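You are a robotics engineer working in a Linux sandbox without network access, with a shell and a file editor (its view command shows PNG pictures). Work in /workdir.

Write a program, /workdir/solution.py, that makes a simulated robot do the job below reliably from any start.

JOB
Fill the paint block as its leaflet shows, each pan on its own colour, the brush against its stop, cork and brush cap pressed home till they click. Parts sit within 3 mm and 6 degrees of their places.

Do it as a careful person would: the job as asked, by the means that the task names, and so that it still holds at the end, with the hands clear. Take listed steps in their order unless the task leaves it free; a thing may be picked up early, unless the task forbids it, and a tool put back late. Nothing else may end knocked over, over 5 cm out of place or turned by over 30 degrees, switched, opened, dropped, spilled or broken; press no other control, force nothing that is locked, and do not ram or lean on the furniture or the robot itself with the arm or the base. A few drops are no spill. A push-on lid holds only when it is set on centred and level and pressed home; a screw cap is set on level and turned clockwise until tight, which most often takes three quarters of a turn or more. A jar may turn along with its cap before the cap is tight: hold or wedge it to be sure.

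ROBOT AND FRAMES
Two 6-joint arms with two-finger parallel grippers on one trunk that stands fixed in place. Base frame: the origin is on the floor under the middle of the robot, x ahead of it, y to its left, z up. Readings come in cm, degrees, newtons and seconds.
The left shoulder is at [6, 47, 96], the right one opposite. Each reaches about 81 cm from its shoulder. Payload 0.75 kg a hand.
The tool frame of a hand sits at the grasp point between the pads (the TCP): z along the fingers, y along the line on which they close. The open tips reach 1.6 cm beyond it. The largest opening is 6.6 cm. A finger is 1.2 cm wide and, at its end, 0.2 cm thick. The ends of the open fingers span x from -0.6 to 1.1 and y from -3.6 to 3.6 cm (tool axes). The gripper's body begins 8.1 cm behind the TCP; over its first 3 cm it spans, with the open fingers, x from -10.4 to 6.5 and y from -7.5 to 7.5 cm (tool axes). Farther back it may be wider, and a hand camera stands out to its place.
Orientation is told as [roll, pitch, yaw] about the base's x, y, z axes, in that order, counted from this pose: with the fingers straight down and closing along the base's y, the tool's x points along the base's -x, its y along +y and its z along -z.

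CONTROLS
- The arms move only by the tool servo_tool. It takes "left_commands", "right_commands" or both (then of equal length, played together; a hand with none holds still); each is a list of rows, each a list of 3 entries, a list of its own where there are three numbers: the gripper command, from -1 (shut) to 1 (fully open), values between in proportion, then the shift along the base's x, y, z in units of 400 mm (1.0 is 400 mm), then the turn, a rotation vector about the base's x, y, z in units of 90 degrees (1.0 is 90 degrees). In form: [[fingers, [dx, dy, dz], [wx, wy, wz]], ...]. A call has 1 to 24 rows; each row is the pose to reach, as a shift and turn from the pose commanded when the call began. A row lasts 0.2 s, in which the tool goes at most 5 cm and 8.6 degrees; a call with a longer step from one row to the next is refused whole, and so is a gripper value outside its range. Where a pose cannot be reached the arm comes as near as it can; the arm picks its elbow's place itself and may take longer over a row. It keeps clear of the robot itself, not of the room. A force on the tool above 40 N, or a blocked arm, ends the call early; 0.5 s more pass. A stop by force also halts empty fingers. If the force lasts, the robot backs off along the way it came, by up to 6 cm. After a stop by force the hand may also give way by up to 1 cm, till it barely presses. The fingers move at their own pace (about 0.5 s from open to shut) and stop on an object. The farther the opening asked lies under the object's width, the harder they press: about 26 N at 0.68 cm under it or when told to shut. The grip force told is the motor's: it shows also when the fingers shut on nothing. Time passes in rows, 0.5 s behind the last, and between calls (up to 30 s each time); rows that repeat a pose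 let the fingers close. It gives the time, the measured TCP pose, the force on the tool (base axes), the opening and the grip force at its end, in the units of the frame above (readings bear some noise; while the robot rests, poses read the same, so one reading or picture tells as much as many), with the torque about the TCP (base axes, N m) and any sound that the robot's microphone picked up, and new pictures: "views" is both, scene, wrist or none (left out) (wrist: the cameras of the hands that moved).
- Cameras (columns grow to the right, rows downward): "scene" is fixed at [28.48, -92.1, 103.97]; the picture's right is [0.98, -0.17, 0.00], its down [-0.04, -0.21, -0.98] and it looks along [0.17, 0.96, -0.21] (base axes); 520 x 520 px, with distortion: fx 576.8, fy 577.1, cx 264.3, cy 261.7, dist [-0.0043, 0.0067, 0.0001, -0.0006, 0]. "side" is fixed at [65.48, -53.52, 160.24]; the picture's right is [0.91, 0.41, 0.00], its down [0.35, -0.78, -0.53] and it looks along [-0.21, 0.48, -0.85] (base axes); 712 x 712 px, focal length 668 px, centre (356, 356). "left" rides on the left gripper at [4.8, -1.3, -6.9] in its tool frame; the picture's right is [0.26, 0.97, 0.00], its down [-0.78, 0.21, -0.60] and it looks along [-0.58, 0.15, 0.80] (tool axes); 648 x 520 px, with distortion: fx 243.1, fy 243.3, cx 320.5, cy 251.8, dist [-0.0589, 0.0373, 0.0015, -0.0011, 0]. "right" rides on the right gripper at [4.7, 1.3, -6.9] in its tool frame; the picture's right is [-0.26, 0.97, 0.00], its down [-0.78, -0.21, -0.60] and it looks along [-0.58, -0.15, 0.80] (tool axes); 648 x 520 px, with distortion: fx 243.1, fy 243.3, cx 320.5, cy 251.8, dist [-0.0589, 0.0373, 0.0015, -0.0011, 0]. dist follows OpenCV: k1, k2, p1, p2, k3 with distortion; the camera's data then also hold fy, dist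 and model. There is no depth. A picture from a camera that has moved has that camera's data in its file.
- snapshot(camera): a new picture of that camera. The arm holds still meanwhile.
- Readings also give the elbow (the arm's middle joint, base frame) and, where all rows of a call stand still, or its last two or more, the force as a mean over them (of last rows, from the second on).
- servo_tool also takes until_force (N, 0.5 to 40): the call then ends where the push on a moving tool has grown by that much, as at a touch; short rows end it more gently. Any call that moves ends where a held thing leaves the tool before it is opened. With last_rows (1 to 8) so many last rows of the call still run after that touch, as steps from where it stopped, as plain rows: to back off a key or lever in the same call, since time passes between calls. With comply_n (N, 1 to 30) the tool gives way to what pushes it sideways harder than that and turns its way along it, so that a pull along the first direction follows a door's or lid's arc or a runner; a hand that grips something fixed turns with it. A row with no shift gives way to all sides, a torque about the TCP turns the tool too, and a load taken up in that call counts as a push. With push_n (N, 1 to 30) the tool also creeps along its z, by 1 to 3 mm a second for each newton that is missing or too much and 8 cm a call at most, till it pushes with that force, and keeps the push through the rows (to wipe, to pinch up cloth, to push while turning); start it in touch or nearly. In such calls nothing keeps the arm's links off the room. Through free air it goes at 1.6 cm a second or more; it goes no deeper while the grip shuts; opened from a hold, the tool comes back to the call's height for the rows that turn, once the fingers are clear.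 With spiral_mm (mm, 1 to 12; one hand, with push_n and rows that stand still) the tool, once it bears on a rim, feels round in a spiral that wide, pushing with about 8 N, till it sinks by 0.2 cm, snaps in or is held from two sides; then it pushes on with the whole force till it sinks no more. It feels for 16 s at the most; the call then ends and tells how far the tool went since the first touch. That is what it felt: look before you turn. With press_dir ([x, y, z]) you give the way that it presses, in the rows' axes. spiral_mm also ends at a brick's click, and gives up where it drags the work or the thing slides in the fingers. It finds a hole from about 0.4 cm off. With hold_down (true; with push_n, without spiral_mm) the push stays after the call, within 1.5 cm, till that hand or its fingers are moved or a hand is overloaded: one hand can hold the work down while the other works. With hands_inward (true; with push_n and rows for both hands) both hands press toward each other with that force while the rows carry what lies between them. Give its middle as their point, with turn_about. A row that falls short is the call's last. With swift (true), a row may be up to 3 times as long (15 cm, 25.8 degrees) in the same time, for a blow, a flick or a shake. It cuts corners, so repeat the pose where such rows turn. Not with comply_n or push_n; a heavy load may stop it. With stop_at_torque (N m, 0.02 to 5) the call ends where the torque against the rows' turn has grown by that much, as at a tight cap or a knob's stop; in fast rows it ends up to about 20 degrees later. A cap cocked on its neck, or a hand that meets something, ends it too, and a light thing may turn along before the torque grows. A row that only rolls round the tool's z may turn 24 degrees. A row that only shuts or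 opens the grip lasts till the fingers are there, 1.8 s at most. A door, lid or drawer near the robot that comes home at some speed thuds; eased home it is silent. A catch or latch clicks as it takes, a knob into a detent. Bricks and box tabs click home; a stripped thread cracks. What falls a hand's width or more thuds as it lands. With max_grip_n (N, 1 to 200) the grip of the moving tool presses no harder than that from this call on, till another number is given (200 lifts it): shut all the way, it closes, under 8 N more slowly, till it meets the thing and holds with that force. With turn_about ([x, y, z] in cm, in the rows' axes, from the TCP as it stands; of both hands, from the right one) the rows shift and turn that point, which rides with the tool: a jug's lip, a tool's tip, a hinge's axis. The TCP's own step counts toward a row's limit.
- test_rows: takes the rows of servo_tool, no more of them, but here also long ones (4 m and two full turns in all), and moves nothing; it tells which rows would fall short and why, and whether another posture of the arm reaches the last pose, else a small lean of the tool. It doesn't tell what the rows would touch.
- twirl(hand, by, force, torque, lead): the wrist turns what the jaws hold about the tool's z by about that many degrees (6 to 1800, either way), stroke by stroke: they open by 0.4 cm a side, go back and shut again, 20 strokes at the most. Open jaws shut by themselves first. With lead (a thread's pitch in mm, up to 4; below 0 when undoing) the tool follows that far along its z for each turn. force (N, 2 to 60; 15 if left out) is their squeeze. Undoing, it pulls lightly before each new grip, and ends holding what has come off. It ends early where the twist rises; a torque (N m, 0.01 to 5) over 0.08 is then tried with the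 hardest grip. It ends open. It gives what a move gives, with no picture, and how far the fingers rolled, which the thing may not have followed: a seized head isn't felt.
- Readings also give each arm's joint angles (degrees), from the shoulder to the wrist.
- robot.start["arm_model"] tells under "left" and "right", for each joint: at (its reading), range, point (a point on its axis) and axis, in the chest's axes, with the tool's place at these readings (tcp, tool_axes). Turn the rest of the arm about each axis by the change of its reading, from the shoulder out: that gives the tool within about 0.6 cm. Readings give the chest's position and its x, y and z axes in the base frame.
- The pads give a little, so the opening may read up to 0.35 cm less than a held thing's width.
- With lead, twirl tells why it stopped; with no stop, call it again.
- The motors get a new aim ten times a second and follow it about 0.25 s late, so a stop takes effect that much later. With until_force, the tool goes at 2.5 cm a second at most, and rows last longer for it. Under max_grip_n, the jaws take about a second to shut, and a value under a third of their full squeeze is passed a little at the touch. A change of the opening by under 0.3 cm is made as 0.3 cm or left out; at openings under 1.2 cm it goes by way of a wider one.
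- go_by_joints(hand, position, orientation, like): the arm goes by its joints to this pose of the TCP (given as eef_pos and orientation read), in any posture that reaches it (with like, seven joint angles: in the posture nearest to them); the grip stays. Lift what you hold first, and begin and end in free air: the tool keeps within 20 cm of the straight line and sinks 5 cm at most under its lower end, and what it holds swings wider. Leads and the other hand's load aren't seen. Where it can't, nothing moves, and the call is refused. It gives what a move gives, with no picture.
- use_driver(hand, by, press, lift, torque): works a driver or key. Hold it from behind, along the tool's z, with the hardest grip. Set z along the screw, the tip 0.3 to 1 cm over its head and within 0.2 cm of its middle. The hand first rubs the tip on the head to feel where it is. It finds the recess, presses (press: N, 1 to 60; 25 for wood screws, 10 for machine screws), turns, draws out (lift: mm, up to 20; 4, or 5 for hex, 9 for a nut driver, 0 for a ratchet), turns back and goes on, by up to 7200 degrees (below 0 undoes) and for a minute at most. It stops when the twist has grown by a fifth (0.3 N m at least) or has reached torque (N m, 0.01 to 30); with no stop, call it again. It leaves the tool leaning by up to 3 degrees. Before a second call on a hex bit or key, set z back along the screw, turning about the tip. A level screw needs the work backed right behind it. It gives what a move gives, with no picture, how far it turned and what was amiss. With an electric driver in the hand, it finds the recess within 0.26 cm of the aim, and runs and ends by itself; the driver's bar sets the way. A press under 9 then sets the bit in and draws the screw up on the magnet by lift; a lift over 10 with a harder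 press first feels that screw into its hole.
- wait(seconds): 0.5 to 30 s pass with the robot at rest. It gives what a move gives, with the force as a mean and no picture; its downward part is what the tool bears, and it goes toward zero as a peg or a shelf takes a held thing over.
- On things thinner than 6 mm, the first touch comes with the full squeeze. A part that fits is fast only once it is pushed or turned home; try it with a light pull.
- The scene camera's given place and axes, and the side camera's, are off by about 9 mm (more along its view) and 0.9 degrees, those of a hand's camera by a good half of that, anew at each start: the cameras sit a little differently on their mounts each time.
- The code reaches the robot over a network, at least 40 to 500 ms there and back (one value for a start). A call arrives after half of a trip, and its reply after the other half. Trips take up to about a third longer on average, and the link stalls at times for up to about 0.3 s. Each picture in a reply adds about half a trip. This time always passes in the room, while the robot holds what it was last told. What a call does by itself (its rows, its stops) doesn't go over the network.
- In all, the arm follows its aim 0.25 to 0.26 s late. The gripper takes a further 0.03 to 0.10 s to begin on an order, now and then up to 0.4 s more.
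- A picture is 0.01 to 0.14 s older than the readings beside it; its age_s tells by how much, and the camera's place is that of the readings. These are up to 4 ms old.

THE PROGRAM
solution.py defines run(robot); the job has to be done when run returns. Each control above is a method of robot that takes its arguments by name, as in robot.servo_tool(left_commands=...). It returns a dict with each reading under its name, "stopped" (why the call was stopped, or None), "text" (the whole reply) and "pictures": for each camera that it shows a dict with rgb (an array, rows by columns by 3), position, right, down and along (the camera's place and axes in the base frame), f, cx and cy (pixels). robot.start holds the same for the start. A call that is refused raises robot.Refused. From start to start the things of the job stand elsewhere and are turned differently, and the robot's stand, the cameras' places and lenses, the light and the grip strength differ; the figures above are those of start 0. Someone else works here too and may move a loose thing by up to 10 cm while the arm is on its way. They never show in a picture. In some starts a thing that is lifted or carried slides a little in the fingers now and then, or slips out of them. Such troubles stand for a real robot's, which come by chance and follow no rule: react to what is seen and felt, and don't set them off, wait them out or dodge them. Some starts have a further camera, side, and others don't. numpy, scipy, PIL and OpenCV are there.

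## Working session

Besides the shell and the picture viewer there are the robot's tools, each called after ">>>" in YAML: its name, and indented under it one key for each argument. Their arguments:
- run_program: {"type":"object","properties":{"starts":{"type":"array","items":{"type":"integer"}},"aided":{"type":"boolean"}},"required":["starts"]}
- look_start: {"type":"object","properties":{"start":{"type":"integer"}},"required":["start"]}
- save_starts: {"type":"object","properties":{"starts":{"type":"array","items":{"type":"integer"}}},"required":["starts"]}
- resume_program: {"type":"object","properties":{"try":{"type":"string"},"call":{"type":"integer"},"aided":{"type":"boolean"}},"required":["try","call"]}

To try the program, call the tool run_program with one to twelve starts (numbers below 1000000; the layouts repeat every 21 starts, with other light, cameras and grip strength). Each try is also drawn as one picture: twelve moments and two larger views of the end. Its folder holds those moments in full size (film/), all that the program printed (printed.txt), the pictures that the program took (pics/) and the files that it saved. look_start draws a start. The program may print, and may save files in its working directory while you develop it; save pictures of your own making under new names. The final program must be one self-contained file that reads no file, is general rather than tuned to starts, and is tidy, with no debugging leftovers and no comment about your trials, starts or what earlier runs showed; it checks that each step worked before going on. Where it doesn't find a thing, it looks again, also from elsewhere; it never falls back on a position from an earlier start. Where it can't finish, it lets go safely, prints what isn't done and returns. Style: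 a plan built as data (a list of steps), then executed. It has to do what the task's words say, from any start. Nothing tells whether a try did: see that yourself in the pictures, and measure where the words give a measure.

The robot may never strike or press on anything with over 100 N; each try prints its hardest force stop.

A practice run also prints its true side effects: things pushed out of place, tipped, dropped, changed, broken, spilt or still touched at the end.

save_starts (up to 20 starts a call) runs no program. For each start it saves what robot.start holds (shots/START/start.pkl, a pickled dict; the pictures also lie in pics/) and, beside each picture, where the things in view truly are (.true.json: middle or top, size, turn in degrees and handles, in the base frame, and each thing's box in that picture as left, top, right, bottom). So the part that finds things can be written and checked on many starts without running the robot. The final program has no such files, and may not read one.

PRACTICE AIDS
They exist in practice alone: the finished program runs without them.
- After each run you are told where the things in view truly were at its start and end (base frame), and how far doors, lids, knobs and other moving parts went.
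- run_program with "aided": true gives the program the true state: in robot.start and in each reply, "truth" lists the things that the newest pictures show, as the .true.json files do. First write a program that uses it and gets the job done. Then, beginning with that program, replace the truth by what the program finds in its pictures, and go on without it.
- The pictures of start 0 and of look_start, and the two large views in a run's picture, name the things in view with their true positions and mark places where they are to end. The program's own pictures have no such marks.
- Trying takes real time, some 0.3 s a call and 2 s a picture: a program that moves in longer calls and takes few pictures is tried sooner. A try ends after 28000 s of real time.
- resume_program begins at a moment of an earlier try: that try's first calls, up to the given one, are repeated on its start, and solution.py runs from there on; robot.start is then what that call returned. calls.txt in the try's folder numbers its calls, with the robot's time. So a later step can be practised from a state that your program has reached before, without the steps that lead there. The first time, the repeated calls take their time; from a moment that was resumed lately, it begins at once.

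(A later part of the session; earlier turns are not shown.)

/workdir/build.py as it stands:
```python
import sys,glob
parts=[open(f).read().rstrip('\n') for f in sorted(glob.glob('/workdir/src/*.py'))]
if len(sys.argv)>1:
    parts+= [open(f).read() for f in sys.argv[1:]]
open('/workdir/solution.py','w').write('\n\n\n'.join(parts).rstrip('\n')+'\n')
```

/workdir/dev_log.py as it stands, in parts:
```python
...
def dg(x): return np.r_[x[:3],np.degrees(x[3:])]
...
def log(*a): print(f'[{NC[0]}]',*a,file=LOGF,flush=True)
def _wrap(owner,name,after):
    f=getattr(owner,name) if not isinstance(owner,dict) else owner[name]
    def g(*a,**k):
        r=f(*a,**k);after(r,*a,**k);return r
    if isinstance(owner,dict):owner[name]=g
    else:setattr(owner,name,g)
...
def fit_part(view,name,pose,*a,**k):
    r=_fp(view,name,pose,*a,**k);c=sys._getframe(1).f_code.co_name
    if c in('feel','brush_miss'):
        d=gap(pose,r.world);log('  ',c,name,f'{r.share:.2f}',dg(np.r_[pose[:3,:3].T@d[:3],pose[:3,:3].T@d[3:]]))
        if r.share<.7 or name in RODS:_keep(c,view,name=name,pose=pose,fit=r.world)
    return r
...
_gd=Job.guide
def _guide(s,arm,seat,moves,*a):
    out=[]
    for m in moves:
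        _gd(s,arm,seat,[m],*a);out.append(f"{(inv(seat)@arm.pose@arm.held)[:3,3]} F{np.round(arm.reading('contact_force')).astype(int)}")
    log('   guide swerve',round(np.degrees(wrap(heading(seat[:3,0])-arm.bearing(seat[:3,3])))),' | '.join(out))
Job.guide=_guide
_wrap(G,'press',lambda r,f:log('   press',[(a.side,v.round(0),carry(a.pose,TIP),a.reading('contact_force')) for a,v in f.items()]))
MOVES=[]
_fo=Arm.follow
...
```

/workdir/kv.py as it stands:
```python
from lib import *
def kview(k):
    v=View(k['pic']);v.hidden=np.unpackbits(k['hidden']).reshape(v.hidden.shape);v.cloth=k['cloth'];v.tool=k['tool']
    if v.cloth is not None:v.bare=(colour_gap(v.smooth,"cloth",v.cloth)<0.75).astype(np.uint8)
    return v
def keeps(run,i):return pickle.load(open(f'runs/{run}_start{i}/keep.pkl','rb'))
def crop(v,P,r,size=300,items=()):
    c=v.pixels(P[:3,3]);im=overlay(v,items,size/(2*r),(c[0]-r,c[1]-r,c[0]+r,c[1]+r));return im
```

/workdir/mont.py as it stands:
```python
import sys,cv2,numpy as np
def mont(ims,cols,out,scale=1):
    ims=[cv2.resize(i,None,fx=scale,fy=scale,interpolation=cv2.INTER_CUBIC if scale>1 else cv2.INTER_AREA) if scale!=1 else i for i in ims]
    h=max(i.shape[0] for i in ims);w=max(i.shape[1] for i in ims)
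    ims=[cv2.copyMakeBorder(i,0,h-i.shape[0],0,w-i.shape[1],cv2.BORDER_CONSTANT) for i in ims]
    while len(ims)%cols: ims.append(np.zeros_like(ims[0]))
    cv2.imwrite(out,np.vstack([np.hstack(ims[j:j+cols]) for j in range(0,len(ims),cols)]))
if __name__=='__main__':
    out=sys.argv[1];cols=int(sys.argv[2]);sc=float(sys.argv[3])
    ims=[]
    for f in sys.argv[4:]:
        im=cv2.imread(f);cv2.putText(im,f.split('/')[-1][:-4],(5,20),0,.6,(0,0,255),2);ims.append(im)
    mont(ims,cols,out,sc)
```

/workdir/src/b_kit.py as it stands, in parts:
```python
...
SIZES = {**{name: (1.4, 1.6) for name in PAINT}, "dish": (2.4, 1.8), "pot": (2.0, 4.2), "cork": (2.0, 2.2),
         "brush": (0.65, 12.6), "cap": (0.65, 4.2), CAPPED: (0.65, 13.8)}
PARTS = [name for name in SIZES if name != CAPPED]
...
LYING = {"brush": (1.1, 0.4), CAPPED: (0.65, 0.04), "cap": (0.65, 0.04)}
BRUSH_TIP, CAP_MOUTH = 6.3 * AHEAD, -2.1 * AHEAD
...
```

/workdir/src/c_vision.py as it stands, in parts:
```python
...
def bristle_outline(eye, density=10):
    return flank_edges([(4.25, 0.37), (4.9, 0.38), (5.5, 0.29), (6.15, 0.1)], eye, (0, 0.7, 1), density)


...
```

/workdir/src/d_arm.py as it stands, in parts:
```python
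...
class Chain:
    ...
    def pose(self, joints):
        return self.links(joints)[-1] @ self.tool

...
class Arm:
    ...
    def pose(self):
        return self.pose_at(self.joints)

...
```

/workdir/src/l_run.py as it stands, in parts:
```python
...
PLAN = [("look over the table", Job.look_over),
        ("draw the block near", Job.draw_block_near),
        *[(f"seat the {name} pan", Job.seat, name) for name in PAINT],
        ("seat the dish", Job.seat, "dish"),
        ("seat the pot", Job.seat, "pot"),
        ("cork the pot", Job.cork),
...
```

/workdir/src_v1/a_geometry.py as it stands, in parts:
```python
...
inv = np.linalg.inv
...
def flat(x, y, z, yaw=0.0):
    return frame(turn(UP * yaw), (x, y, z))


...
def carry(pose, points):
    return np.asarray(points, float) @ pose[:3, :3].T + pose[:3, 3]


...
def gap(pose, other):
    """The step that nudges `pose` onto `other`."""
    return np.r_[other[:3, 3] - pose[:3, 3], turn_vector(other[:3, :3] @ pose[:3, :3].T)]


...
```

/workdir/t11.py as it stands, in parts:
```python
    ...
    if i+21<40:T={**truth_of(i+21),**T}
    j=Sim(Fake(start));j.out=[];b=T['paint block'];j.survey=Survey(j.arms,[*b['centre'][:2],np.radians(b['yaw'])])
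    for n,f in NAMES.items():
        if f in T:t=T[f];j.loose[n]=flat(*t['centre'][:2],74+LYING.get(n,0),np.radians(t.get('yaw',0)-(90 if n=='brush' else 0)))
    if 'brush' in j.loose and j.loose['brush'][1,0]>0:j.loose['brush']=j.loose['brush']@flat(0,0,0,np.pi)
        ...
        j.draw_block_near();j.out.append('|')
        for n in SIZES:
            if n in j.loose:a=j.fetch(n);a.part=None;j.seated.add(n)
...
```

```bash
cd /workdir && python - <<'E'
s=open('dev_log.py').read()
s=s.replace("if c in('feel','brush_miss'):","if c in('feel','face_bristles'):")
s=s.replace("""def _guide(s,arm,seat,moves,*a):""","def _guide(s,arm,seat,moves,*a,**k):").replace("_gd(s,arm,seat,[m],*a);","_gd(s,arm,seat,[m],*a,**k);")
s=s.replace("_wrap(G,'press',lambda r,f:","_wrap(G,'press',lambda r,f,*a:")
s=s.replace("MOVES=[]","""_wrap(Survey,'update',lambda r,s,v,f,*a:log('   chi',round(s.chi),r,s.place*[1,1,57.3]) if s.chi>20 else None)
_wrap(Job,'face_bristles',lambda r,s,arm,home:log('   faced tip',r,'mouth',carry(inv(home)@arm.pose@arm.held,CAP_MOUTH)))
_wrap(Job,'thread',lambda r,s,arm,home,tip:log('   threaded',dg(gap(np.eye(4),inv(home)@arm.pose@arm.held))))
_wrap(Job,'push_on',lambda r,s,arm,home:log('   pushed',dg(gap(np.eye(4),inv(home)@arm.pose@arm.held))))
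_wrap(Job,'inspect',lambda r,s,arm,n:log('   inspect',n,dg(gap(np.eye(4),r))))
MOVES=[]""")
open('dev_log.py','w').write(s)
s=open('t11.py').read()
s=s.replace("74+LYING.get(n,0)","74+LYING.get(n,[0])[0]").replace("for n in SIZES:","for n in PARTS:").replace("j.out=[];","j.out=[];j.mouth_known=True;")
open('t11.py','w').write(s)
E
cat > x_cap.py <<'E'
PLAN[:]=[p for p in PLAN if not p[0].startswith(('seat the','cork')) or p[0]=='seat the dish']
E
python build.py dev_log.py x_cap.py && python -c "import solution" ; python t11.py 0 3 11 14; rm -f dev.txt; ls runs | tail -5
```

```text
0 [ 55.  -7. -98.] broL9>(48,20) redR9>(46,-24) greL12>(58,22) DRAGR30(55,-3,-98) DRAGL30(45,2,-98) | redR24 oraL18 yelL9 bluL15 purL9 pinL21 blaL9 broL9 greL9 disR9 potR12 corR12 bruR15 capR0 2s
3 [ 59.   1. -89.] greL9>(52,19) potR15>(49,-14) DRAGR40(45,4,-89) | redL18 oraL21 yelL12 bluL12 purL9 pinL12 blaL9 broL9 greL9 disR9 potR18 corR18 bruR15 capR0 2s
11 [51. -7. 21.] broL9>(46,15) DRAGR10(45,0,-80) | redL27 oraL15 yelL9 bluL30 purL9 pinL24 blaL15 broL9 greL9 disR9 potR15 corR15 bruR15 capR0 2s
14 [ 56.  -4. 177.] redL9>(40,20) corR9>(47,-18) greL9>(50,18) DRAGL40(45,4,260) | redL21 oraL15 yelL9 bluL12 purL9 pinL30 blaL12 broL9 greL9 disR9 potR15 corR15 bruR20 capR0 2s
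017_start27
017_start28
017_start30
017_start32
017_start33
```

>>> run_program:
  starts: [1,2,3,4,5,6,24,26]

```text
start 1: the program ran to its end; ended at 455 s after 161 calls; force stops 0; side effects: none; picture: runs/018_start1/film.png
truly, at the start (base frame, cm): paint block middle [56.9, 0.5, 75.3], turned -91.0 degrees; yellow paint pan middle [55.4, 24.9, 74.8], turned 116.0 degrees; orange paint pan middle [58.1, 34.0, 74.8], turned -97.0 degrees; red paint pan middle [49.5, 24.0, 74.8], turned 52.0 degrees; pink paint pan middle [60.8, 17.5, 74.8], turned -88.0 degrees; purple paint pan middle [41.8, 34.5, 74.8], turned 74.0 degrees; blue paint pan middle [67.2, 28.4, 74.8], turned -102.0 degrees; green paint pan middle [39.3, 9.0, 74.8], turned -91.0 degrees; brown paint pan middle [43.4, 15.4, 74.8], turned 12.0 degrees; black paint pan middle [46.9, 32.5, 74.8], turned -91.0 degrees; teal water pot middle [63.7, -16.7, 76.1], turned 148.0 degrees; white mixing dish middle [68.2, -27.0, 74.9], turned -29.0 degrees; pocket brush middle [42.3, -16.7, 75.2], turned -14.0 degrees; cork stopper middle [43.3, -28.5, 75.1], turned 99.0 degrees; brass brush cap middle [51.5, -15.0, 74.6], turned 65.0 degrees; brush rest middle [42.7, -15.2, 74.6], turned -104.0 degrees
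truly, at the end (base frame, cm): paint block middle [46.7, 2.6, 75.3], turned -92.0 degrees; yellow paint pan middle [55.4, 24.9, 74.8], turned 116.0 degrees; orange paint pan middle [58.1, 34.0, 74.8], turned -97.0 degrees; red paint pan middle [49.5, 24.0, 74.8], turned 52.0 degrees; pink paint pan middle [60.8, 17.5, 74.8], turned -88.0 degrees; purple paint pan middle [41.8, 34.5, 74.8], turned 74.0 degrees; blue paint pan middle [67.2, 28.4, 74.8], turned -102.0 degrees; green paint pan middle [40.3, 19.4, 74.8], turned -81.0 degrees; brown paint pan middle [43.4, 15.4, 74.8], turned 12.0 degrees; black paint pan middle [46.9, 32.5, 74.8], turned -91.0 degrees; teal water pot middle [63.7, -16.7, 76.1], turned 148.0 degrees; white mixing dish middle [45.0, -3.9, 75.8], turned -11.0 degrees; pocket brush middle [40.1, 3.1, 76.2], turned -2.0 degrees; cork stopper middle [43.3, -28.5, 75.1], turned 99.0 degrees; brass brush cap middle [49.9, -17.1, 74.7], turned -57.0 degrees; iris leaf quill middle [28.2, 54.4, 75.2], turned 0.0 degrees
cap the brush: the cap doesn't come in front of the bristles
make safe: the right arm can't reach there
lay the brush against its stop: a hand is not free
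cap the brush: the cap doesn't come in front of the bristles
cap the brush: the cap doesn't come in front of the bristles
make safe: the right arm can't reach there
lay the brush against its stop: a hand is not free
cap the brush: the cap doesn't come in front of the bristles
not done: cap the brush; see that the capped brush lies against its stop; check the filled block

start 2: the program ran to its end; ended at 441 s after 169 calls; force stops 0; side effects: brush cap is still touched; picture: runs/018_start2/film.png
truly, at the start (base frame, cm): paint block middle [54.9, 2.8, 75.3], turned -97.0 degrees; yellow paint pan middle [64.8, 24.2, 74.8], turned -123.0 degrees; orange paint pan middle [58.7, 31.1, 74.8], turned -81.0 degrees; red paint pan middle [59.4, 16.9, 74.8], turned -11.0 degrees; pink paint pan middle [64.6, 17.5, 74.8], turned -90.0 degrees; purple paint pan middle [40.1, 30.2, 74.8], turned -93.0 degrees; blue paint pan middle [53.2, 27.2, 74.8], turned -100.0 degrees; green paint pan middle [52.2, 17.9, 74.8], turned -171.0 degrees; brown paint pan middle [39.8, 14.4, 74.8], turned -54.0 degrees; black paint pan middle [40.6, 21.2, 74.8], turned 78.0 degrees; teal water pot middle [41.2, 4.5, 76.1], turned -1.0 degrees; white mixing dish middle [54.1, -17.2, 74.9], turned -109.0 degrees; pocket brush middle [45.2, -17.3, 75.2], turned 28.0 degrees; cork stopper middle [60.9, -28.6, 75.1], turned 19.0 degrees; brass brush cap middle [43.7, -28.1, 74.6], turned -133.0 degrees; brush rest middle [44.6, -16.0, 74.6], turned -62.0 degrees
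truly, at the end (base frame, cm): paint block middle [46.0, 1.4, 75.3], turned -99.0 degrees; yellow paint pan middle [64.8, 24.2, 74.8], turned -123.0 degrees; orange paint pan middle [58.7, 31.1, 74.8], turned -81.0 degrees; red paint pan middle [59.4, 16.9, 74.8], turned -11.0 degrees; pink paint pan middle [64.6, 17.5, 74.8], turned -90.0 degrees; purple paint pan middle [40.1, 30.2, 74.8], turned -93.0 degrees; blue paint pan middle [53.2, 27.2, 74.8], turned -100.0 degrees; green paint pan middle [52.2, 17.9, 74.8], turned -171.0 degrees; brown paint pan middle [39.8, 14.4, 74.8], turned -54.0 degrees; black paint pan middle [40.6, 21.2, 74.8], turned 78.0 degrees; teal water pot middle [40.3, -22.6, 76.1], turned -21.0 degrees; white mixing dish middle [43.4, -5.0, 75.8], turned -84.0 degrees; pocket brush middle [39.5, 2.8, 76.2], turned -9.0 degrees; cork stopper middle [60.9, -28.6, 75.1], turned 19.0 degrees; brass brush cap middle [29.6, -36.2, 94.1], turned 163.0 degrees; pine needle quill middle [35.8, 54.3, 75.2], turned 0.0 degrees
cap the brush: the cap doesn't come in front of the bristles
cap the brush: the cap doesn't come in front of the bristles
make safe: the right arm can't reach there
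lay the brush against its stop: a hand is not free
cap the brush: the cap doesn't come in front of the bristles
make safe: the right arm can't reach there
lay the brush against its stop: a hand is not free
make safe: the right arm can't reach there
lay the brush against its stop: a hand is not free
cap the brush: the cap doesn't come in front of the bristles
make safe: the right arm can't reach there
not done: cap the brush; see that the capped brush lies against its stop; check the filled block

start 3: the program ran to its end; ended at 465 s after 175 calls; force stops 0; side effects: none; picture: runs/018_start3/film.png
truly, at the start (base frame, cm): paint block middle [58.6, 0.7, 75.3], turned -89.0 degrees; yellow paint pan middle [59.8, 15.7, 74.8], turned -81.0 degrees; orange paint pan middle [70.7, 32.8, 74.8], turned 2.0 degrees; red paint pan middle [46.3, 17.6, 74.8], turned -179.0 degrees; pink paint pan middle [64.5, 24.1, 74.8], turned -60.0 degrees; purple paint pan middle [51.2, 26.4, 74.8], turned -25.0 degrees; blue paint pan middle [45.9, 27.1, 74.8], turned -108.0 degrees; green paint pan middle [44.8, 11.4, 74.8], turned -71.0 degrees; brown paint pan middle [41.1, 22.3, 74.8], turned 85.0 degrees; black paint pan middle [51.2, 35.9, 74.8], turned 8.0 degrees; teal water pot middle [43.3, 4.9, 76.1], turned 142.0 degrees; white mixing dish middle [47.4, -30.8, 74.9], turned 108.0 degrees; pocket brush middle [42.0, -18.1, 75.2], turned 12.0 degrees; cork stopper middle [61.5, -31.4, 75.1], turned 61.0 degrees; brass brush cap middle [57.1, -16.9, 74.6], turned -35.0 degrees; brush rest middle [41.7, -16.6, 74.6], turned -78.0 degrees
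truly, at the end (base frame, cm): paint block middle [46.4, 4.4, 75.3], turned -93.0 degrees; yellow paint pan middle [59.8, 15.7, 74.8], turned -81.0 degrees; orange paint pan middle [70.7, 32.8, 74.8], turned 2.0 degrees; red paint pan middle [46.3, 17.6, 74.8], turned -179.0 degrees; pink paint pan middle [64.5, 24.1, 74.8], turned -60.0 degrees; purple paint pan middle [51.2, 26.4, 74.8], turned -25.0 degrees; blue paint pan middle [45.9, 27.1, 74.8], turned -108.0 degrees; green paint pan middle [51.5, 18.7, 74.8], turned -50.0 degrees; brown paint pan middle [41.1, 22.3, 74.8], turned 85.0 degrees; black paint pan middle [51.2, 35.9, 74.8], turned 8.0 degrees; teal water pot middle [48.1, -14.0, 76.1], turned 125.0 degrees; white mixing dish middle [44.5, -2.0, 75.8], turned 141.0 degrees; pocket brush middle [39.8, 5.1, 76.2], turned -2.0 degrees; cork stopper middle [61.5, -31.4, 75.1], turned 61.0 degrees; brass brush cap middle [49.2, -21.3, 74.7], turned -60.0 degrees; flax quill middle [32.2, 54.4, 75.2], turned 180.0 degrees
seat the dish: the right arm stopped: stopped in row 12 (right hand): the held thing left the tool; the commanded pose is now the measured one
cap the brush: the cap doesn't come in front of the bristles
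cap the brush: the cap doesn't come in front of the bristles
cap the brush: the cap doesn't come in front of the bristles
cap the brush: the cap doesn't come in front of the bristles
not done: cap the brush; see that the capped brush lies against its stop; check the filled block

start 4: the program ran to its end; ended at 435 s after 160 calls; force stops 0; side effects: none; picture: runs/018_start4/film.png
truly, at the start (base frame, cm): paint block middle [58.5, 3.7, 75.3], turned -87.0 degrees; yellow paint pan middle [63.5, 23.6, 74.8], turned 157.0 degrees; orange paint pan middle [62.1, 31.2, 74.8], turned -144.0 degrees; red paint pan middle [43.9, 15.6, 74.8], turned -120.0 degrees; pink paint pan middle [63.4, 18.0, 74.8], turned -171.0 degrees; purple paint pan middle [46.9, 21.5, 74.8], turned -95.0 degrees; blue paint pan middle [57.8, 24.5, 74.8], turned -110.0 degrees; green paint pan middle [52.1, 20.0, 74.8], turned -77.0 degrees; brown paint pan middle [44.7, 34.6, 74.8], turned -112.0 degrees; black paint pan middle [44.9, 26.9, 74.8], turned -88.0 degrees; teal water pot middle [59.5, -13.2, 76.1], turned -162.0 degrees; white mixing dish middle [43.0, 0.8, 74.9], turned 124.0 degrees; pocket brush middle [49.3, -14.7, 75.2], turned 25.0 degrees; cork stopper middle [63.8, -23.6, 75.1], turned -171.0 degrees; brass brush cap middle [40.6, -27.3, 74.6], turned 156.0 degrees; brush rest middle [48.7, -13.3, 74.6], turned -65.0 degrees
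truly, at the end (base frame, cm): paint block middle [45.9, 3.3, 75.3], turned -88.0 degrees; yellow paint pan middle [63.5, 23.6, 74.8], turned 157.0 degrees; orange paint pan middle [62.1, 31.2, 74.8], turned -144.0 degrees; red paint pan middle [43.9, 15.6, 74.8], turned -120.0 degrees; pink paint pan middle [63.4, 18.0, 74.8], turned -171.0 degrees; purple paint pan middle [46.9, 21.5, 74.8], turned -95.0 degrees; blue paint pan middle [57.8, 24.5, 74.8], turned -110.0 degrees; green paint pan middle [52.1, 20.0, 74.8], turned -77.0 degrees; brown paint pan middle [44.7, 34.6, 74.8], turned -112.0 degrees; black paint pan middle [44.9, 26.9, 74.8], turned -88.0 degrees; teal water pot middle [59.5, -13.2, 76.1], turned -162.0 degrees; white mixing dish middle [44.6, -3.4, 75.8], turned 110.0 degrees; pocket brush middle [39.1, 3.4, 76.2], turned 2.0 degrees; cork stopper middle [63.8, -23.6, 75.1], turned -171.0 degrees; brass brush cap middle [40.6, -13.5, 74.7], turned -46.0 degrees; iris leaf quill middle [28.2, 54.3, 75.2], turned 0.0 degrees
cap the brush: the cap doesn't come in front of the bristles
cap the brush: the cap doesn't come in front of the bristles
cap the brush: the cap doesn't come in front of the bristles
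cap the brush: the cap doesn't come in front of the bristles
not done: cap the brush; see that the capped brush lies against its stop; check the filled block

start 5: the program ran to its end; ended at 520 s after 204 calls; force stops 0; side effects: none; picture: runs/018_start5/film.png
truly, at the start (base frame, cm): paint block middle [59.5, -2.5, 75.3], turned -89.0 degrees; yellow paint pan middle [59.3, 22.0, 74.8], turned -91.0 degrees; orange paint pan middle [72.4, 27.2, 74.8], turned -58.0 degrees; red paint pan middle [41.8, -1.6, 74.8], turned -8.0 degrees; pink paint pan middle [61.0, 13.3, 74.8], turned -91.0 degrees; purple paint pan middle [40.5, 23.2, 74.8], turned 104.0 degrees; blue paint pan middle [53.2, 19.7, 74.8], turned -150.0 degrees; green paint pan middle [53.6, 11.5, 74.8], turned -94.0 degrees; brown paint pan middle [43.1, 8.4, 74.8], turned -127.0 degrees; black paint pan middle [49.1, 29.0, 74.8], turned 35.0 degrees; teal water pot middle [41.5, -9.5, 76.1], turned -144.0 degrees; white mixing dish middle [54.6, -39.8, 74.9], turned -52.0 degrees; pocket brush middle [56.4, -27.8, 75.2], turned -2.0 degrees; cork stopper middle [71.5, -29.3, 75.1], turned -162.0 degrees; brass brush cap middle [44.5, -32.2, 74.6], turned -47.0 degrees; brush rest middle [56.6, -26.4, 74.6], turned -92.0 degrees
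truly, at the end (base frame, cm): paint block middle [45.8, -1.0, 75.3], turned -91.0 degrees; yellow paint pan middle [59.3, 22.0, 74.8], turned -91.0 degrees; orange paint pan middle [72.4, 27.2, 74.8], turned -58.0 degrees; red paint pan middle [48.1, -16.8, 74.8], turned -24.0 degrees; pink paint pan middle [61.0, 13.3, 74.8], turned -91.0 degrees; purple paint pan middle [40.5, 23.2, 74.8], turned 104.0 degrees; blue paint pan middle [53.2, 19.7, 74.8], turned -150.0 degrees; green paint pan middle [53.6, 11.5, 74.8], turned -94.0 degrees; brown paint pan middle [43.2, 12.8, 74.8], turned -123.0 degrees; black paint pan middle [49.1, 29.0, 74.8], turned 35.0 degrees; teal water pot middle [41.7, -17.2, 76.1], turned -151.0 degrees; white mixing dish middle [44.1, -7.6, 75.8], turned -16.0 degrees; pocket brush middle [39.2, -0.5, 76.2], turned -1.0 degrees; cork stopper middle [71.5, -29.3, 75.1], turned -162.0 degrees; brass brush cap middle [40.5, -23.8, 74.6], turned 123.0 degrees; flax quill middle [32.2, 49.3, 75.2], turned 180.0 degrees
cap the brush: the cap doesn't come in front of the bristles
cap the brush: the cap doesn't come in front of the bristles
cap the brush: the cap doesn't come in front of the bristles
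lay the brush against its stop: the brush doesn't lie against its stop
cap the brush: the cap doesn't come in front of the bristles
not done: cap the brush; see that the capped brush lies against its stop; check the filled block

start 6: the program ran to its end; ended at 498 s after 196 calls; force stops 0; side effects: none; picture: runs/018_start6/film.png
truly, at the start (base frame, cm): paint block middle [57.5, -6.6, 75.3], turned -92.0 degrees; yellow paint pan middle [50.8, 16.2, 74.8], turned -64.0 degrees; orange paint pan middle [58.6, 23.5, 74.8], turned -120.0 degrees; red paint pan middle [45.3, 15.8, 74.8], turned -175.0 degrees; pink paint pan middle [60.4, 7.5, 74.8], turned -96.0 degrees; purple paint pan middle [45.6, 25.5, 74.8], turned -51.0 degrees; blue paint pan middle [63.7, 17.2, 74.8], turned -69.0 degrees; green paint pan middle [42.7, 5.9, 74.8], turned -99.0 degrees; brown paint pan middle [37.7, 16.5, 74.8], turned -75.0 degrees; black paint pan middle [53.0, 24.6, 74.8], turned -21.0 degrees; teal water pot middle [66.2, -36.6, 76.1], turned -1.0 degrees; white mixing dish middle [40.7, -10.6, 74.9], turned 5.0 degrees; pocket brush middle [41.1, -23.1, 75.2], turned 9.0 degrees; cork stopper middle [53.8, -24.4, 75.1], turned 29.0 degrees; brass brush cap middle [46.1, -33.2, 74.6], turned -140.0 degrees; brush rest middle [40.9, -21.7, 74.6], turned -81.0 degrees
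truly, at the end (base frame, cm): paint block middle [46.5, 1.3, 75.3], turned -96.0 degrees; yellow paint pan middle [50.8, 16.2, 74.8], turned -64.0 degrees; orange paint pan middle [58.6, 23.5, 74.8], turned -120.0 degrees; red paint pan middle [45.3, 15.8, 74.8], turned -175.0 degrees; pink paint pan middle [60.4, 7.5, 74.8], turned -96.0 degrees; purple paint pan middle [45.6, 25.5, 74.8], turned -51.0 degrees; blue paint pan middle [63.7, 17.2, 74.8], turned -69.0 degrees; green paint pan middle [41.7, 19.8, 74.8], turned -87.0 degrees; brown paint pan middle [37.7, 16.5, 74.8], turned -75.0 degrees; black paint pan middle [53.0, 24.6, 74.8], turned -21.0 degrees; teal water pot middle [66.2, -36.6, 76.1], turned -1.0 degrees; white mixing dish middle [44.1, -5.2, 75.8], turned 4.0 degrees; pocket brush middle [39.9, 2.3, 76.2], turned -6.0 degrees; cork stopper middle [53.8, -24.4, 75.1], turned 29.0 degrees; brass brush cap middle [44.9, -13.9, 74.7], turned -50.0 degrees; iris leaf quill middle [28.2, 44.4, 75.2], turned 0.0 degrees
draw the block near: the block's wall is not between the fingers
draw the block near: the block's wall is not between the fingers
cap the brush: the cap doesn't come in front of the bristles
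cap the brush: the cap doesn't come in front of the bristles
cap the brush: the cap doesn't come in front of the bristles
cap the brush: the cap doesn't come in front of the bristles
not done: cap the brush; see that the capped brush lies against its stop; check the filled block

start 24: the program ran to its end; ended at 450 s after 168 calls; force stops 0; side effects: none; picture: runs/018_start24/film.png
truly, at the start (base frame, cm): paint block middle [58.6, 0.7, 75.3], turned -89.0 degrees; yellow paint pan middle [59.8, 15.7, 74.8], turned -81.0 degrees; orange paint pan middle [70.7, 32.8, 74.8], turned 2.0 degrees; red paint pan middle [46.3, 17.6, 74.8], turned -179.0 degrees; pink paint pan middle [64.5, 24.1, 74.8], turned -60.0 degrees; purple paint pan middle [51.2, 26.4, 74.8], turned -25.0 degrees; blue paint pan middle [45.9, 27.1, 74.8], turned -108.0 degrees; green paint pan middle [44.8, 11.4, 74.8], turned -71.0 degrees; brown paint pan middle [41.1, 22.3, 74.8], turned 85.0 degrees; black paint pan middle [51.2, 35.9, 74.8], turned 8.0 degrees; teal water pot middle [43.3, 4.9, 76.1], turned 142.0 degrees; white mixing dish middle [47.4, -30.8, 74.9], turned 108.0 degrees; pocket brush middle [42.0, -18.1, 75.2], turned 12.0 degrees; cork stopper middle [61.5, -31.4, 75.1], turned 61.0 degrees; brass brush cap middle [57.1, -16.9, 74.6], turned -35.0 degrees; brush rest middle [41.7, -16.6, 74.6], turned -78.0 degrees
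truly, at the end (base frame, cm): paint block middle [46.2, 4.0, 75.3], turned -90.0 degrees; yellow paint pan middle [59.8, 15.7, 74.8], turned -81.0 degrees; orange paint pan middle [70.7, 32.8, 74.8], turned 2.0 degrees; red paint pan middle [46.3, 17.6, 74.8], turned -179.0 degrees; pink paint pan middle [64.5, 24.1, 74.8], turned -60.0 degrees; purple paint pan middle [51.2, 26.4, 74.8], turned -25.0 degrees; blue paint pan middle [45.9, 27.1, 74.8], turned -108.0 degrees; green paint pan middle [51.9, 18.4, 74.8], turned -53.0 degrees; brown paint pan middle [41.1, 22.3, 74.8], turned 85.0 degrees; black paint pan middle [51.2, 35.9, 74.8], turned 8.0 degrees; teal water pot middle [48.7, -14.1, 76.1], turned 125.0 degrees; white mixing dish middle [44.4, -2.6, 75.8], turned 134.0 degrees; pocket brush middle [39.4, 4.4, 76.2], turned -1.0 degrees; cork stopper middle [61.5, -31.4, 75.1], turned 61.0 degrees; brass brush cap middle [49.5, -21.5, 74.7], turned 121.0 degrees; flax quill middle [32.2, 54.4, 75.2], turned 180.0 degrees
cap the brush: the cap doesn't come in front of the bristles
cap the brush: the cap doesn't come in front of the bristles
cap the brush: the cap doesn't come in front of the bristles
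cap the brush: the cap doesn't come in front of the bristles
not done: cap the brush; see that the capped brush lies against its stop; check the filled block

start 26: the program ran to its end; ended at 500 s after 172 calls; force stops 0; side effects: none; picture: runs/018_start26/film.png
truly, at the start (base frame, cm): paint block middle [59.5, -2.5, 75.3], turned -89.0 degrees; yellow paint pan middle [59.3, 22.0, 74.8], turned -91.0 degrees; orange paint pan middle [72.4, 27.2, 74.8], turned -58.0 degrees; red paint pan middle [41.8, -1.6, 74.8], turned -8.0 degrees; pink paint pan middle [61.0, 13.3, 74.8], turned -91.0 degrees; purple paint pan middle [40.5, 23.2, 74.8], turned 104.0 degrees; blue paint pan middle [53.2, 19.7, 74.8], turned -150.0 degrees; green paint pan middle [53.6, 11.5, 74.8], turned -94.0 degrees; brown paint pan middle [43.1, 8.4, 74.8], turned -127.0 degrees; black paint pan middle [49.1, 29.0, 74.8], turned 35.0 degrees; teal water pot middle [41.5, -9.5, 76.1], turned -144.0 degrees; white mixing dish middle [54.6, -39.8, 74.9], turned -52.0 degrees; pocket brush middle [56.4, -27.8, 75.2], turned -2.0 degrees; cork stopper middle [71.5, -29.3, 75.1], turned -162.0 degrees; brass brush cap middle [44.5, -32.2, 74.6], turned -47.0 degrees
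truly, at the end (base frame, cm): paint block middle [45.7, -1.4, 75.3], turned -91.0 degrees; yellow paint pan middle [59.3, 22.0, 74.8], turned -91.0 degrees; orange paint pan middle [72.4, 27.2, 74.8], turned -58.0 degrees; red paint pan middle [47.5, -16.8, 74.8], turned -24.0 degrees; pink paint pan middle [61.0, 13.3, 74.8], turned -91.0 degrees; purple paint pan middle [40.5, 23.2, 74.8], turned 104.0 degrees; blue paint pan middle [53.2, 19.7, 74.8], turned -150.0 degrees; green paint pan middle [53.6, 11.5, 74.8], turned -94.0 degrees; brown paint pan middle [43.1, 12.9, 74.8], turned -123.0 degrees; black paint pan middle [49.1, 29.0, 74.8], turned 35.0 degrees; teal water pot middle [41.5, -17.3, 76.1], turned -151.0 degrees; white mixing dish middle [44.1, -8.0, 75.8], turned -22.0 degrees; pocket brush middle [39.0, -1.0, 76.3], turned 0.0 degrees; cork stopper middle [71.5, -29.3, 75.1], turned -162.0 degrees; brass brush cap middle [40.8, -24.6, 74.6], turned 122.0 degrees; flax quill middle [32.2, 49.3, 75.2], turned 180.0 degrees
cap the brush: the cap sits badly in the fingers
cap the brush: the cap doesn't come in front of the bristles
cap the brush: the cap doesn't come in front of the bristles
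cap the brush: the cap doesn't come in front of the bristles
not done: cap the brush; see that the capped brush lies against its stop; check the filled block
```

```bash
cd /workdir; for i in 1 4; do sed -n '/== cap the brush/,$p' runs/018_start$i/dev.txt | head -60; done
```

```text
[60] == cap the brush t 35
[61]    block right 0.97/0.99 154 [-0.04 -0.04  0.02  0.15 -0.01 -0.15]
[61]    sight cap 0.59 0.53 [ 51.8  -14.99  74.61] [-0.05  0.07 -0.04  0.12 -0.06 -1.37]
[61]    mouth True [13.65  4.2   0.66] [227.91 187.9  109.76] [ 51.8  -14.99  74.61] 64.60211259911401
[61] pick cap right at [ 51.8  -14.99  74.61] lean 0 swerve 30
[62]    block right 0.92/0.95 39 [0.03 0.11 0.03 0.65 0.48 0.57]
[62]    sight cap 0.81 0.79 [ 51.81 -15.03  74.58] [ 0.01 -0.04 -0.02 -0.52  0.24  0.81]
[65]    picked True 1.21 [-0.15  0.   -0.3   0.15 -0.43 -0.18]
[67]    block right 0.84/0.94 116 [ 0.03  0.03  0.02  0.15 -0.04  0.2 ]
[67]    feel cap 0.79 [-0.07 -0.   -0.14  0.   -5.94 -0.77]
[68]    face_bristles brush 0.26 [-0.42 -0.29 -0.    0.    0.01 -2.31]
[68]    feel cap 0.98 [0.02 0.02 0.01 0.   2.2  0.23]
[68] TROUBLE the cap doesn't come in front of the bristles ['act', 'cap_brush', 'g', 'face_bristles']
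[68] == make safe t 36
[71]    block right 0.78/0.78 37 [-0.01 -0.    0.02  0.09  0.52  0.37]
[71]    feel cap 0.75 [-0.01 -0.02 -0.01 -0.   -0.5   0.03]
[71] TROUBLE the right arm can't reach there ['act', 'recover', 'g', 'put_down', 'move', 'line', 'through']
[71] == look over the table t 36
[71] block [ 46.68   2.39 -90.69] front 36.25 {'red': [49.8, 24.1], 'orange': [58.3, 34.0], 'yellow': [55.7, 24.9], 'blue': [67.6, 28.6], 'purple': [42.0, 34.5], 'pink': [61.0, 17.5], 'black': [47.1, 32.5], 'brown': [43.7, 15.4], 'pot': [64.2, -17.2], 'cork': [43.4, -28.5], 'green': [40.6, 19.4], 'brush': [40.0, 2.8]} []
[71] == draw the block near t 36
[71] == seat the dish t 36
[71] == lay the brush against its stop t 36
[71] TROUBLE a hand is not free ['act', 'lay', 'fetch']
[71] == make safe t 36
[73]    block right 0.62/0.62 16 [-0.38 -1.26  1.51  2.09  0.19  0.15]
[73]    feel cap 0.76 [ 0.01 -0.   -0.02  0.    0.79 -0.03]
[75]    press [('right', array([0., 0., 0.]), array([ 51.57, -15.9 ,  74.08]), [1.9, 1.2, -2.2])]
[77]    block right 0.83/0.87 30 [-0.22  0.03  0.22  1.24  2.17  1.85]
[77]    sight cap 0.96 0.95 [ 50.6  -16.96  74.64] [ 0.11 -0.29 -0.06 -0.27  0.2  -0.68]
[77]    put down
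[77] == look over the table t 37
[77] block [ 46.68   2.39 -90.69] front 36.25 {'red': [49.8, 24.1], 'orange': [58.3, 34.0], 'yellow': [55.7, 24.9], 'blue': [67.6, 28.6], 'purple': [42.0, 34.5], 'pink': [61.0, 17.5], 'black': [47.1, 32.5], 'brown': [43.7, 15.4], 'pot': [64.2, -17.2], 'cork': [43.4, -28.5], 'green': [40.6, 19.4], 'brush': [40.0, 2.8], 'cap': [50.6, -17.0]} []
[77] == draw the block near t 37
[77] == seat the dish t 37
[77] == lay the brush against its stop t 37
[77] pick brush right at [39.99  2.77 76.25] lean 15 swerve -146
[78]    block right 0.96/0.97 231 [-0.02  0.03  0.01 -0.05  0.04  0.03]
[78]    seated? brush 0.74 0.70 [ 0.03 -0.03 -0.02  1.17 -0.01  0.4 ]
[81]    picked True 1.16 [ 0.27  0.    0.11 -0.47  0.27  0.2 ]
[82]    block right 0.94/0.97 161 [ 0.17  0.02  0.    0.04 -0.04 -0.27]
[82]    feel brush 0.90 [-0.08  0.   -0.01 -0.    0.65  0.06]
[86]    guide swerve -147 [ 0.75 -0.09 -0.01] F[2 3 4] | [-0.12 -0.03 -0.01] F[-5 -6  0] | [-0.23  0.06 -0.02] F[-5 -8  4]
[87]    press [('right', array([0., 0., 0.]), array([40.26,  3.88, 76.03]), [3.4, 5.1, 2.0])]
[89]    block right 0.94/0.98 216 [ 0.07  0.09  0.   -0.03  0.03 -0.35]
[89]    seated? brush 0.82 0.77 [ 0.04  0.15 -0.01  1.29 -0.03  0.2 ]
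[89]    inspect brush [-0.15  0.03 -0.01 -0.    1.29  0.2 ]
[89] == cap the brush t 37
[90]    block right 0.85/0.94 53 [-0.05 -0.13  0.03 -0.04  0.37  0.5 ]
[90]    sight cap 0.90 0.75 [ 50.59 -16.99  74.64] [-0.   -0.03 -0.    0.26 -0.37  1.25]
[90]    mouth True [13.02  2.73  0.12] [238.96 207.14 125.9 ] [ 50.59 -16.99  74.64] 35.28136516023838
[90] pick cap right at [ 50.59 -16.99  74.64] lean 0 swerve 1
[91]    block right 0.88/0.88 16 [-0.11 -0.04  0.03 -0.03  0.06 -0.23]
[91]    sight cap 0.94 0.90 [ 50.63 -17.    74.62] [ 0.03 -0.01 -0.02 -0.14  0.2  -0.87]
[94]    picked True 1.17 [-0.26  0.   -0.28 -0.   -0.43  0.12]
[96]    block right 0.84/0.99 134 [ 0.04  0.   -0.04 -0.07  0.01 -0.11]
[96]    feel cap 0.94 [ 0.03 -0.01 -0.21 -0.   -4.02  1.  ]
[97]    face_bristles brush 0.17 [-0.27 -0.52 -0.    0.    0.01  0.26]
[97]    feel cap 0.91 [ 0.02  0.02  0.02 -0.    2.48 -0.37]
[97] TROUBLE the cap doesn't come in front of the bristles ['act', 'cap_brush', 'g', 'face_bristles']
[97] == make safe t 38
[60] == cap the brush t 35
[61]    block right 0.74/0.87 159 [ 0.08 -0.2   0.09  0.13  0.1  -0.05]
[61]    sight cap 0.62 0.58 [ 40.67 -27.52  74.61] [-0.16 -0.09 -0.03  0.16  0.37 -0.91]
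[61]    mouth True [33.42 17.72  3.74] [183.97 146.9   73.98] [ 40.67 -27.52  74.61] 155.2061949918567
[61] pick cap right at [ 40.67 -27.52  74.61] lean 0 swerve 126
[62]    block right 0.84/0.90 94 [-0.   -0.17  0.04 -0.13  0.18  0.34]
[62]    sight cap 0.56 0.55 [ 40.62 -27.48  74.57] [-0.05  0.04 -0.03 -0.4  -0.87 -1.2 ]
[66]    picked True 1.19 [ 0.16  0.   -0.21  0.64  0.19  0.62]
[68]    block right 0.87/1.00 136 [-0.02  0.02 -0.01  0.    0.05 -0.26]
[68]    feel cap 0.88 [-0.02 -0.04 -0.15 -0.   -2.38  1.74]
[69]    face_bristles brush 0.36 [ 0.16 -0.41 -0.   -0.    0.01  0.52]
[69]    feel cap 0.92 [ 0.    0.01 -0.01  0.    0.52  0.45]
[69] TROUBLE the cap doesn't come in front of the bristles ['act', 'cap_brush', 'g', 'face_bristles']
[69] == make safe t 36
[71]    block right 1.00/1.00 73 [ 0.02  0.06  0.01 -0.08 -0.06 -0.05]
[71]    feel cap 0.87 [-0.02 -0.03  0.01 -0.   -1.02 -0.5 ]
[73]    press [('right', array([0., 0., 0.]), array([ 42.18, -12.19,  74.01]), [2.6, 1.9, -0.4])]
[75]    block right 1.00/1.00 117 [ 0.02 -0.02  0.02  0.09  0.07 -0.  ]
[75]    sight cap 0.94 0.93 [ 41.05 -13.38  74.62] [ 0.02 -0.05  0.11 -1.69 -0.63 -0.4 ]
[75]    put down
[75] == look over the table t 37
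[75] block [ 46.17   2.76 -87.32] front 36.0 {'red': [44.3, 15.4], 'orange': [62.5, 30.9], 'yellow': [63.9, 23.4], 'blue': [58.2, 24.3], 'purple': [47.2, 21.4], 'pink': [63.9, 17.8], 'black': [45.3, 26.7], 'brown': [45.1, 34.4], 'green': [52.5, 19.7], 'pot': [59.7, -13.9], 'cork': [63.9, -23.9], 'brush': [39.4, 2.7], 'cap': [41.0, -13.4]} []
[75] == draw the block near t 37
[75] == seat the dish t 37
[75] == lay the brush against its stop t 37
[75] pick brush right at [39.41  2.69 76.25] lean 15 swerve -143
[76]    block right 0.93/0.99 254 [-0.07  0.02 -0.   -0.1   0.01 -0.  ]
[76]    seated? brush 0.83 0.81 [0.1  0.03 0.06 0.53 0.03 0.67]
[79]    picked True 1.16 [-0.16  0.   -0.23  0.03 -0.07 -0.2 ]
[80]    block right 0.93/0.98 195 [-0.   -0.01  0.01 -0.08  0.01  0.04]
[80]    feel brush 0.70 [ 0.05 -0.05 -0.19  0.   -2.05 -0.01]
[84]    guide swerve -143 [0.62 0.1  0.36] F[-4 -4  1] | [-0.08  0.13  0.31] F[-5 -8  2] | [-0.27  0.4   0.23] F[-1 -4  2]
[85]    press [('right', array([0., 0., 0.]), array([39.71,  3.51, 76.1 ]), [-2.3, -2.5, -0.1])]
[87]    block right 0.94/0.99 267 [ 0.07  0.13  0.01 -0.07 -0.   -0.56]
[87]    seated? brush 0.78 0.74 [0.03 0.1  0.03 1.05 0.04 0.78]
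[87]    inspect brush [-0.1   0.03  0.03 -0.    1.05  0.78]
[87] == cap the brush t 38
[88]    block right 0.94/0.99 204 [ 0.09 -0.02 -0.05  0.06 -0.02 -0.09]
[88]    sight cap 0.72 0.70 [ 41.01 -13.44  74.62] [-0.04 -0.05  0.01  0.25 -0.27 -0.01]
[88]    mouth True [16.6   6.38  0.87] [254.32 223.09 124.37] [ 41.01 -13.44  74.62] 42.739131426925724
[88] pick cap right at [ 41.01 -13.44  74.62] lean 0 swerve -1
[89]    block right 1.00/1.00 76 [0.02 0.07 0.02 0.13 0.04 0.13]
[89]    sight cap 0.94 0.88 [ 41.05 -13.36  74.6 ] [ 0.04  0.08 -0.02 -0.4   0.43  0.12]
[92]    picked True 1.19 [-0.18  0.   -0.21 -0.13 -0.18  0.04]
[94]    block right 0.86/1.00 147 [-0.04 -0.06  0.01  0.09 -0.04  0.02]
[94]    feel cap 0.88 [ 0.05  0.   -0.27  0.   -3.48 -0.02]
[95]    face_bristles brush 0.33 [-0.54 -0.59 -0.01 -0.    0.02  0.47]
[95]    feel cap 1.00 [-0.01  0.02  0.07 -0.    2.57 -0.4 ]
[95] TROUBLE the cap doesn't come in front of the bristles ['act', 'cap_brush', 'g', 'face_bristles']
[95] == make safe t 38
[98]    block right 1.00/1.00 76 [ 0.05  0.07  0.    0.01  0.03 -0.03]
[98]    feel cap 0.85 [-0.03 -0.04  0.03  0.   -1.98 -0.32]
[100]    press [('right', array([0., 0., 0.]), array([ 41.74, -12.93,  74.  ]), [3.1, 3.2, 2.0])]
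[102]    block right 0.89/0.90 114 [ 0.02  0.03  0.01  0.14 -0.18 -0.12]
[102]    sight cap 1.00 0.98 [ 40.83 -13.82  74.62] [-0.04  0.    0.13 -1.12 -0.98 -0.04]
[102]    put down
[102] == look over the table t 39
[102] block [ 46.25   2.93 -87.9 ] front 36.0 {'red': [44.3, 15.4], 'orange': [62.5, 30.9], 'yellow': [63.9, 23.4], 'blue': [58.2, 24.3], 'purple': [47.2, 21.4], 'pink': [63.9, 17.8], 'black': [45.3, 26.7], 'brown': [45.1, 34.4], 'green': [52.5, 19.7], 'pot': [59.7, -13.9], 'cork': [63.9, -23.9], 'brush': [39.5, 2.9], 'cap': [40.8, -13.8]} []
[102] == draw the block near t 39
[102] == seat the dish t 39
```

```bash
cd /workdir && cat lib.py | head -60; cat > q1.py <<'E'
from kv import *
ims=[]
for i in (1,4,5,24):
    ks=[k for k in keeps('018',i) if k['tag']=='face_bristles'][:2]
    for k in ks:
        v=kview(k);P=k['pose']@flat(5.5,0,0)
        items=[(k['pose'],bristle_outline(carry(inv(k['pose']),v.pose[:3,3]))),(k['fit'],bristle_outline(carry(inv(k['fit']),v.pose[:3,3])))]
        ims.append(crop(v,P,70,400,items))
mont(ims,4,'my/q1.png')
E
grep -n "def overlay" -A22 lib.py; grep -n "def mont" -A8 lib.py
```

```text
import glob,pickle,json,time,sys
for _f in sorted(glob.glob('/workdir/src/*.py')):
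    exec(compile(open(_f).read(),_f,'exec'))
from mont import mont
np.set_printoptions(precision=2,suppress=True,linewidth=200)
def dg(x): return np.r_[x[:3],np.degrees(x[3:])]
def truth_of(i): return {t['name']:t for f in glob.glob(f'/workdir/shots/{i}/pics/*.true.json') for t in json.load(open(f))['things']}
def overlay(view,items,scale=1,crop=None):
    im=np.clip(view.rgb,0,255).astype(np.uint8)[:,:,::-1]
    x0,y0,x1,y1=crop or (0,0,im.shape[1],im.shape[0])
    x0=max(0,int(x0));y0=max(0,int(y0))
    im=cv2.resize(im[y0:int(y1),x0:int(x1)],None,fx=scale,fy=scale,interpolation=cv2.INTER_CUBIC)
    for pose,table,col in items:
        px=view.project(carry(pose,table[:,:3]))
        for u in px[view.clear(px)]: cv2.circle(im,tuple(np.round((u-[x0,y0]+.5)*scale-.5).astype(int)),1,col,-1)
    return im
8:def overlay(view,items,scale=1,crop=None):
9-    im=np.clip(view.rgb,0,255).astype(np.uint8)[:,:,::-1]
10-    x0,y0,x1,y1=crop or (0,0,im.shape[1],im.shape[0])
11-    x0=max(0,int(x0));y0=max(0,int(y0))
12-    im=cv2.resize(im[y0:int(y1),x0:int(x1)],None,fx=scale,fy=scale,interpolation=cv2.INTER_CUBIC)
13-    for pose,table,col in items:
14-        px=view.project(carry(pose,table[:,:3]))
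15-        for u in px[view.clear(px)]: cv2.circle(im,tuple(np.round((u-[x0,y0]+.5)*scale-.5).astype(int)),1,col,-1)
16-    return im
```

```bash
cd /workdir && cat mont.py; cat > q1.py <<'E'
from kv import *
ims=[]
for i in (1,4,5,24):
    ks=[k for k in keeps('018',i) if k['tag']=='face_bristles'][:2]
    for k in ks:
        v=kview(k);P=k['pose']@flat(5.5,0,0)
        items=[(inv(v.pose)@p,bristle_outline(carry(inv(p),v.pose[:3,3])),c) for p,c in((k['pose'],(0,0,255)),(k['fit'],(0,255,0)))]
        ims.append(crop(v,P,70,400,items))
mont(ims,4,'my/q1.png')
E
python q1.py
```

```text
import sys,cv2,numpy as np
def mont(ims,cols,out,scale=1):
    ims=[cv2.resize(i,None,fx=scale,fy=scale,interpolation=cv2.INTER_CUBIC if scale>1 else cv2.INTER_AREA) if scale!=1 else i for i in ims]
    h=max(i.shape[0] for i in ims);w=max(i.shape[1] for i in ims)
    ims=[cv2.copyMakeBorder(i,0,h-i.shape[0],0,w-i.shape[1],cv2.BORDER_CONSTANT) for i in ims]
    while len(ims)%cols: ims.append(np.zeros_like(ims[0]))
    cv2.imwrite(out,np.vstack([np.hstack(ims[j:j+cols]) for j in range(0,len(ims),cols)]))
if __name__=='__main__':
    out=sys.argv[1];cols=int(sys.argv[2]);sc=float(sys.argv[3])
    ims=[]
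    for f in sys.argv[4:]:
        im=cv2.imread(f);cv2.putText(im,f.split('/')[-1][:-4],(5,20),0,.6,(0,0,255),2);ims.append(im)
    mont(ims,cols,out,sc)
```

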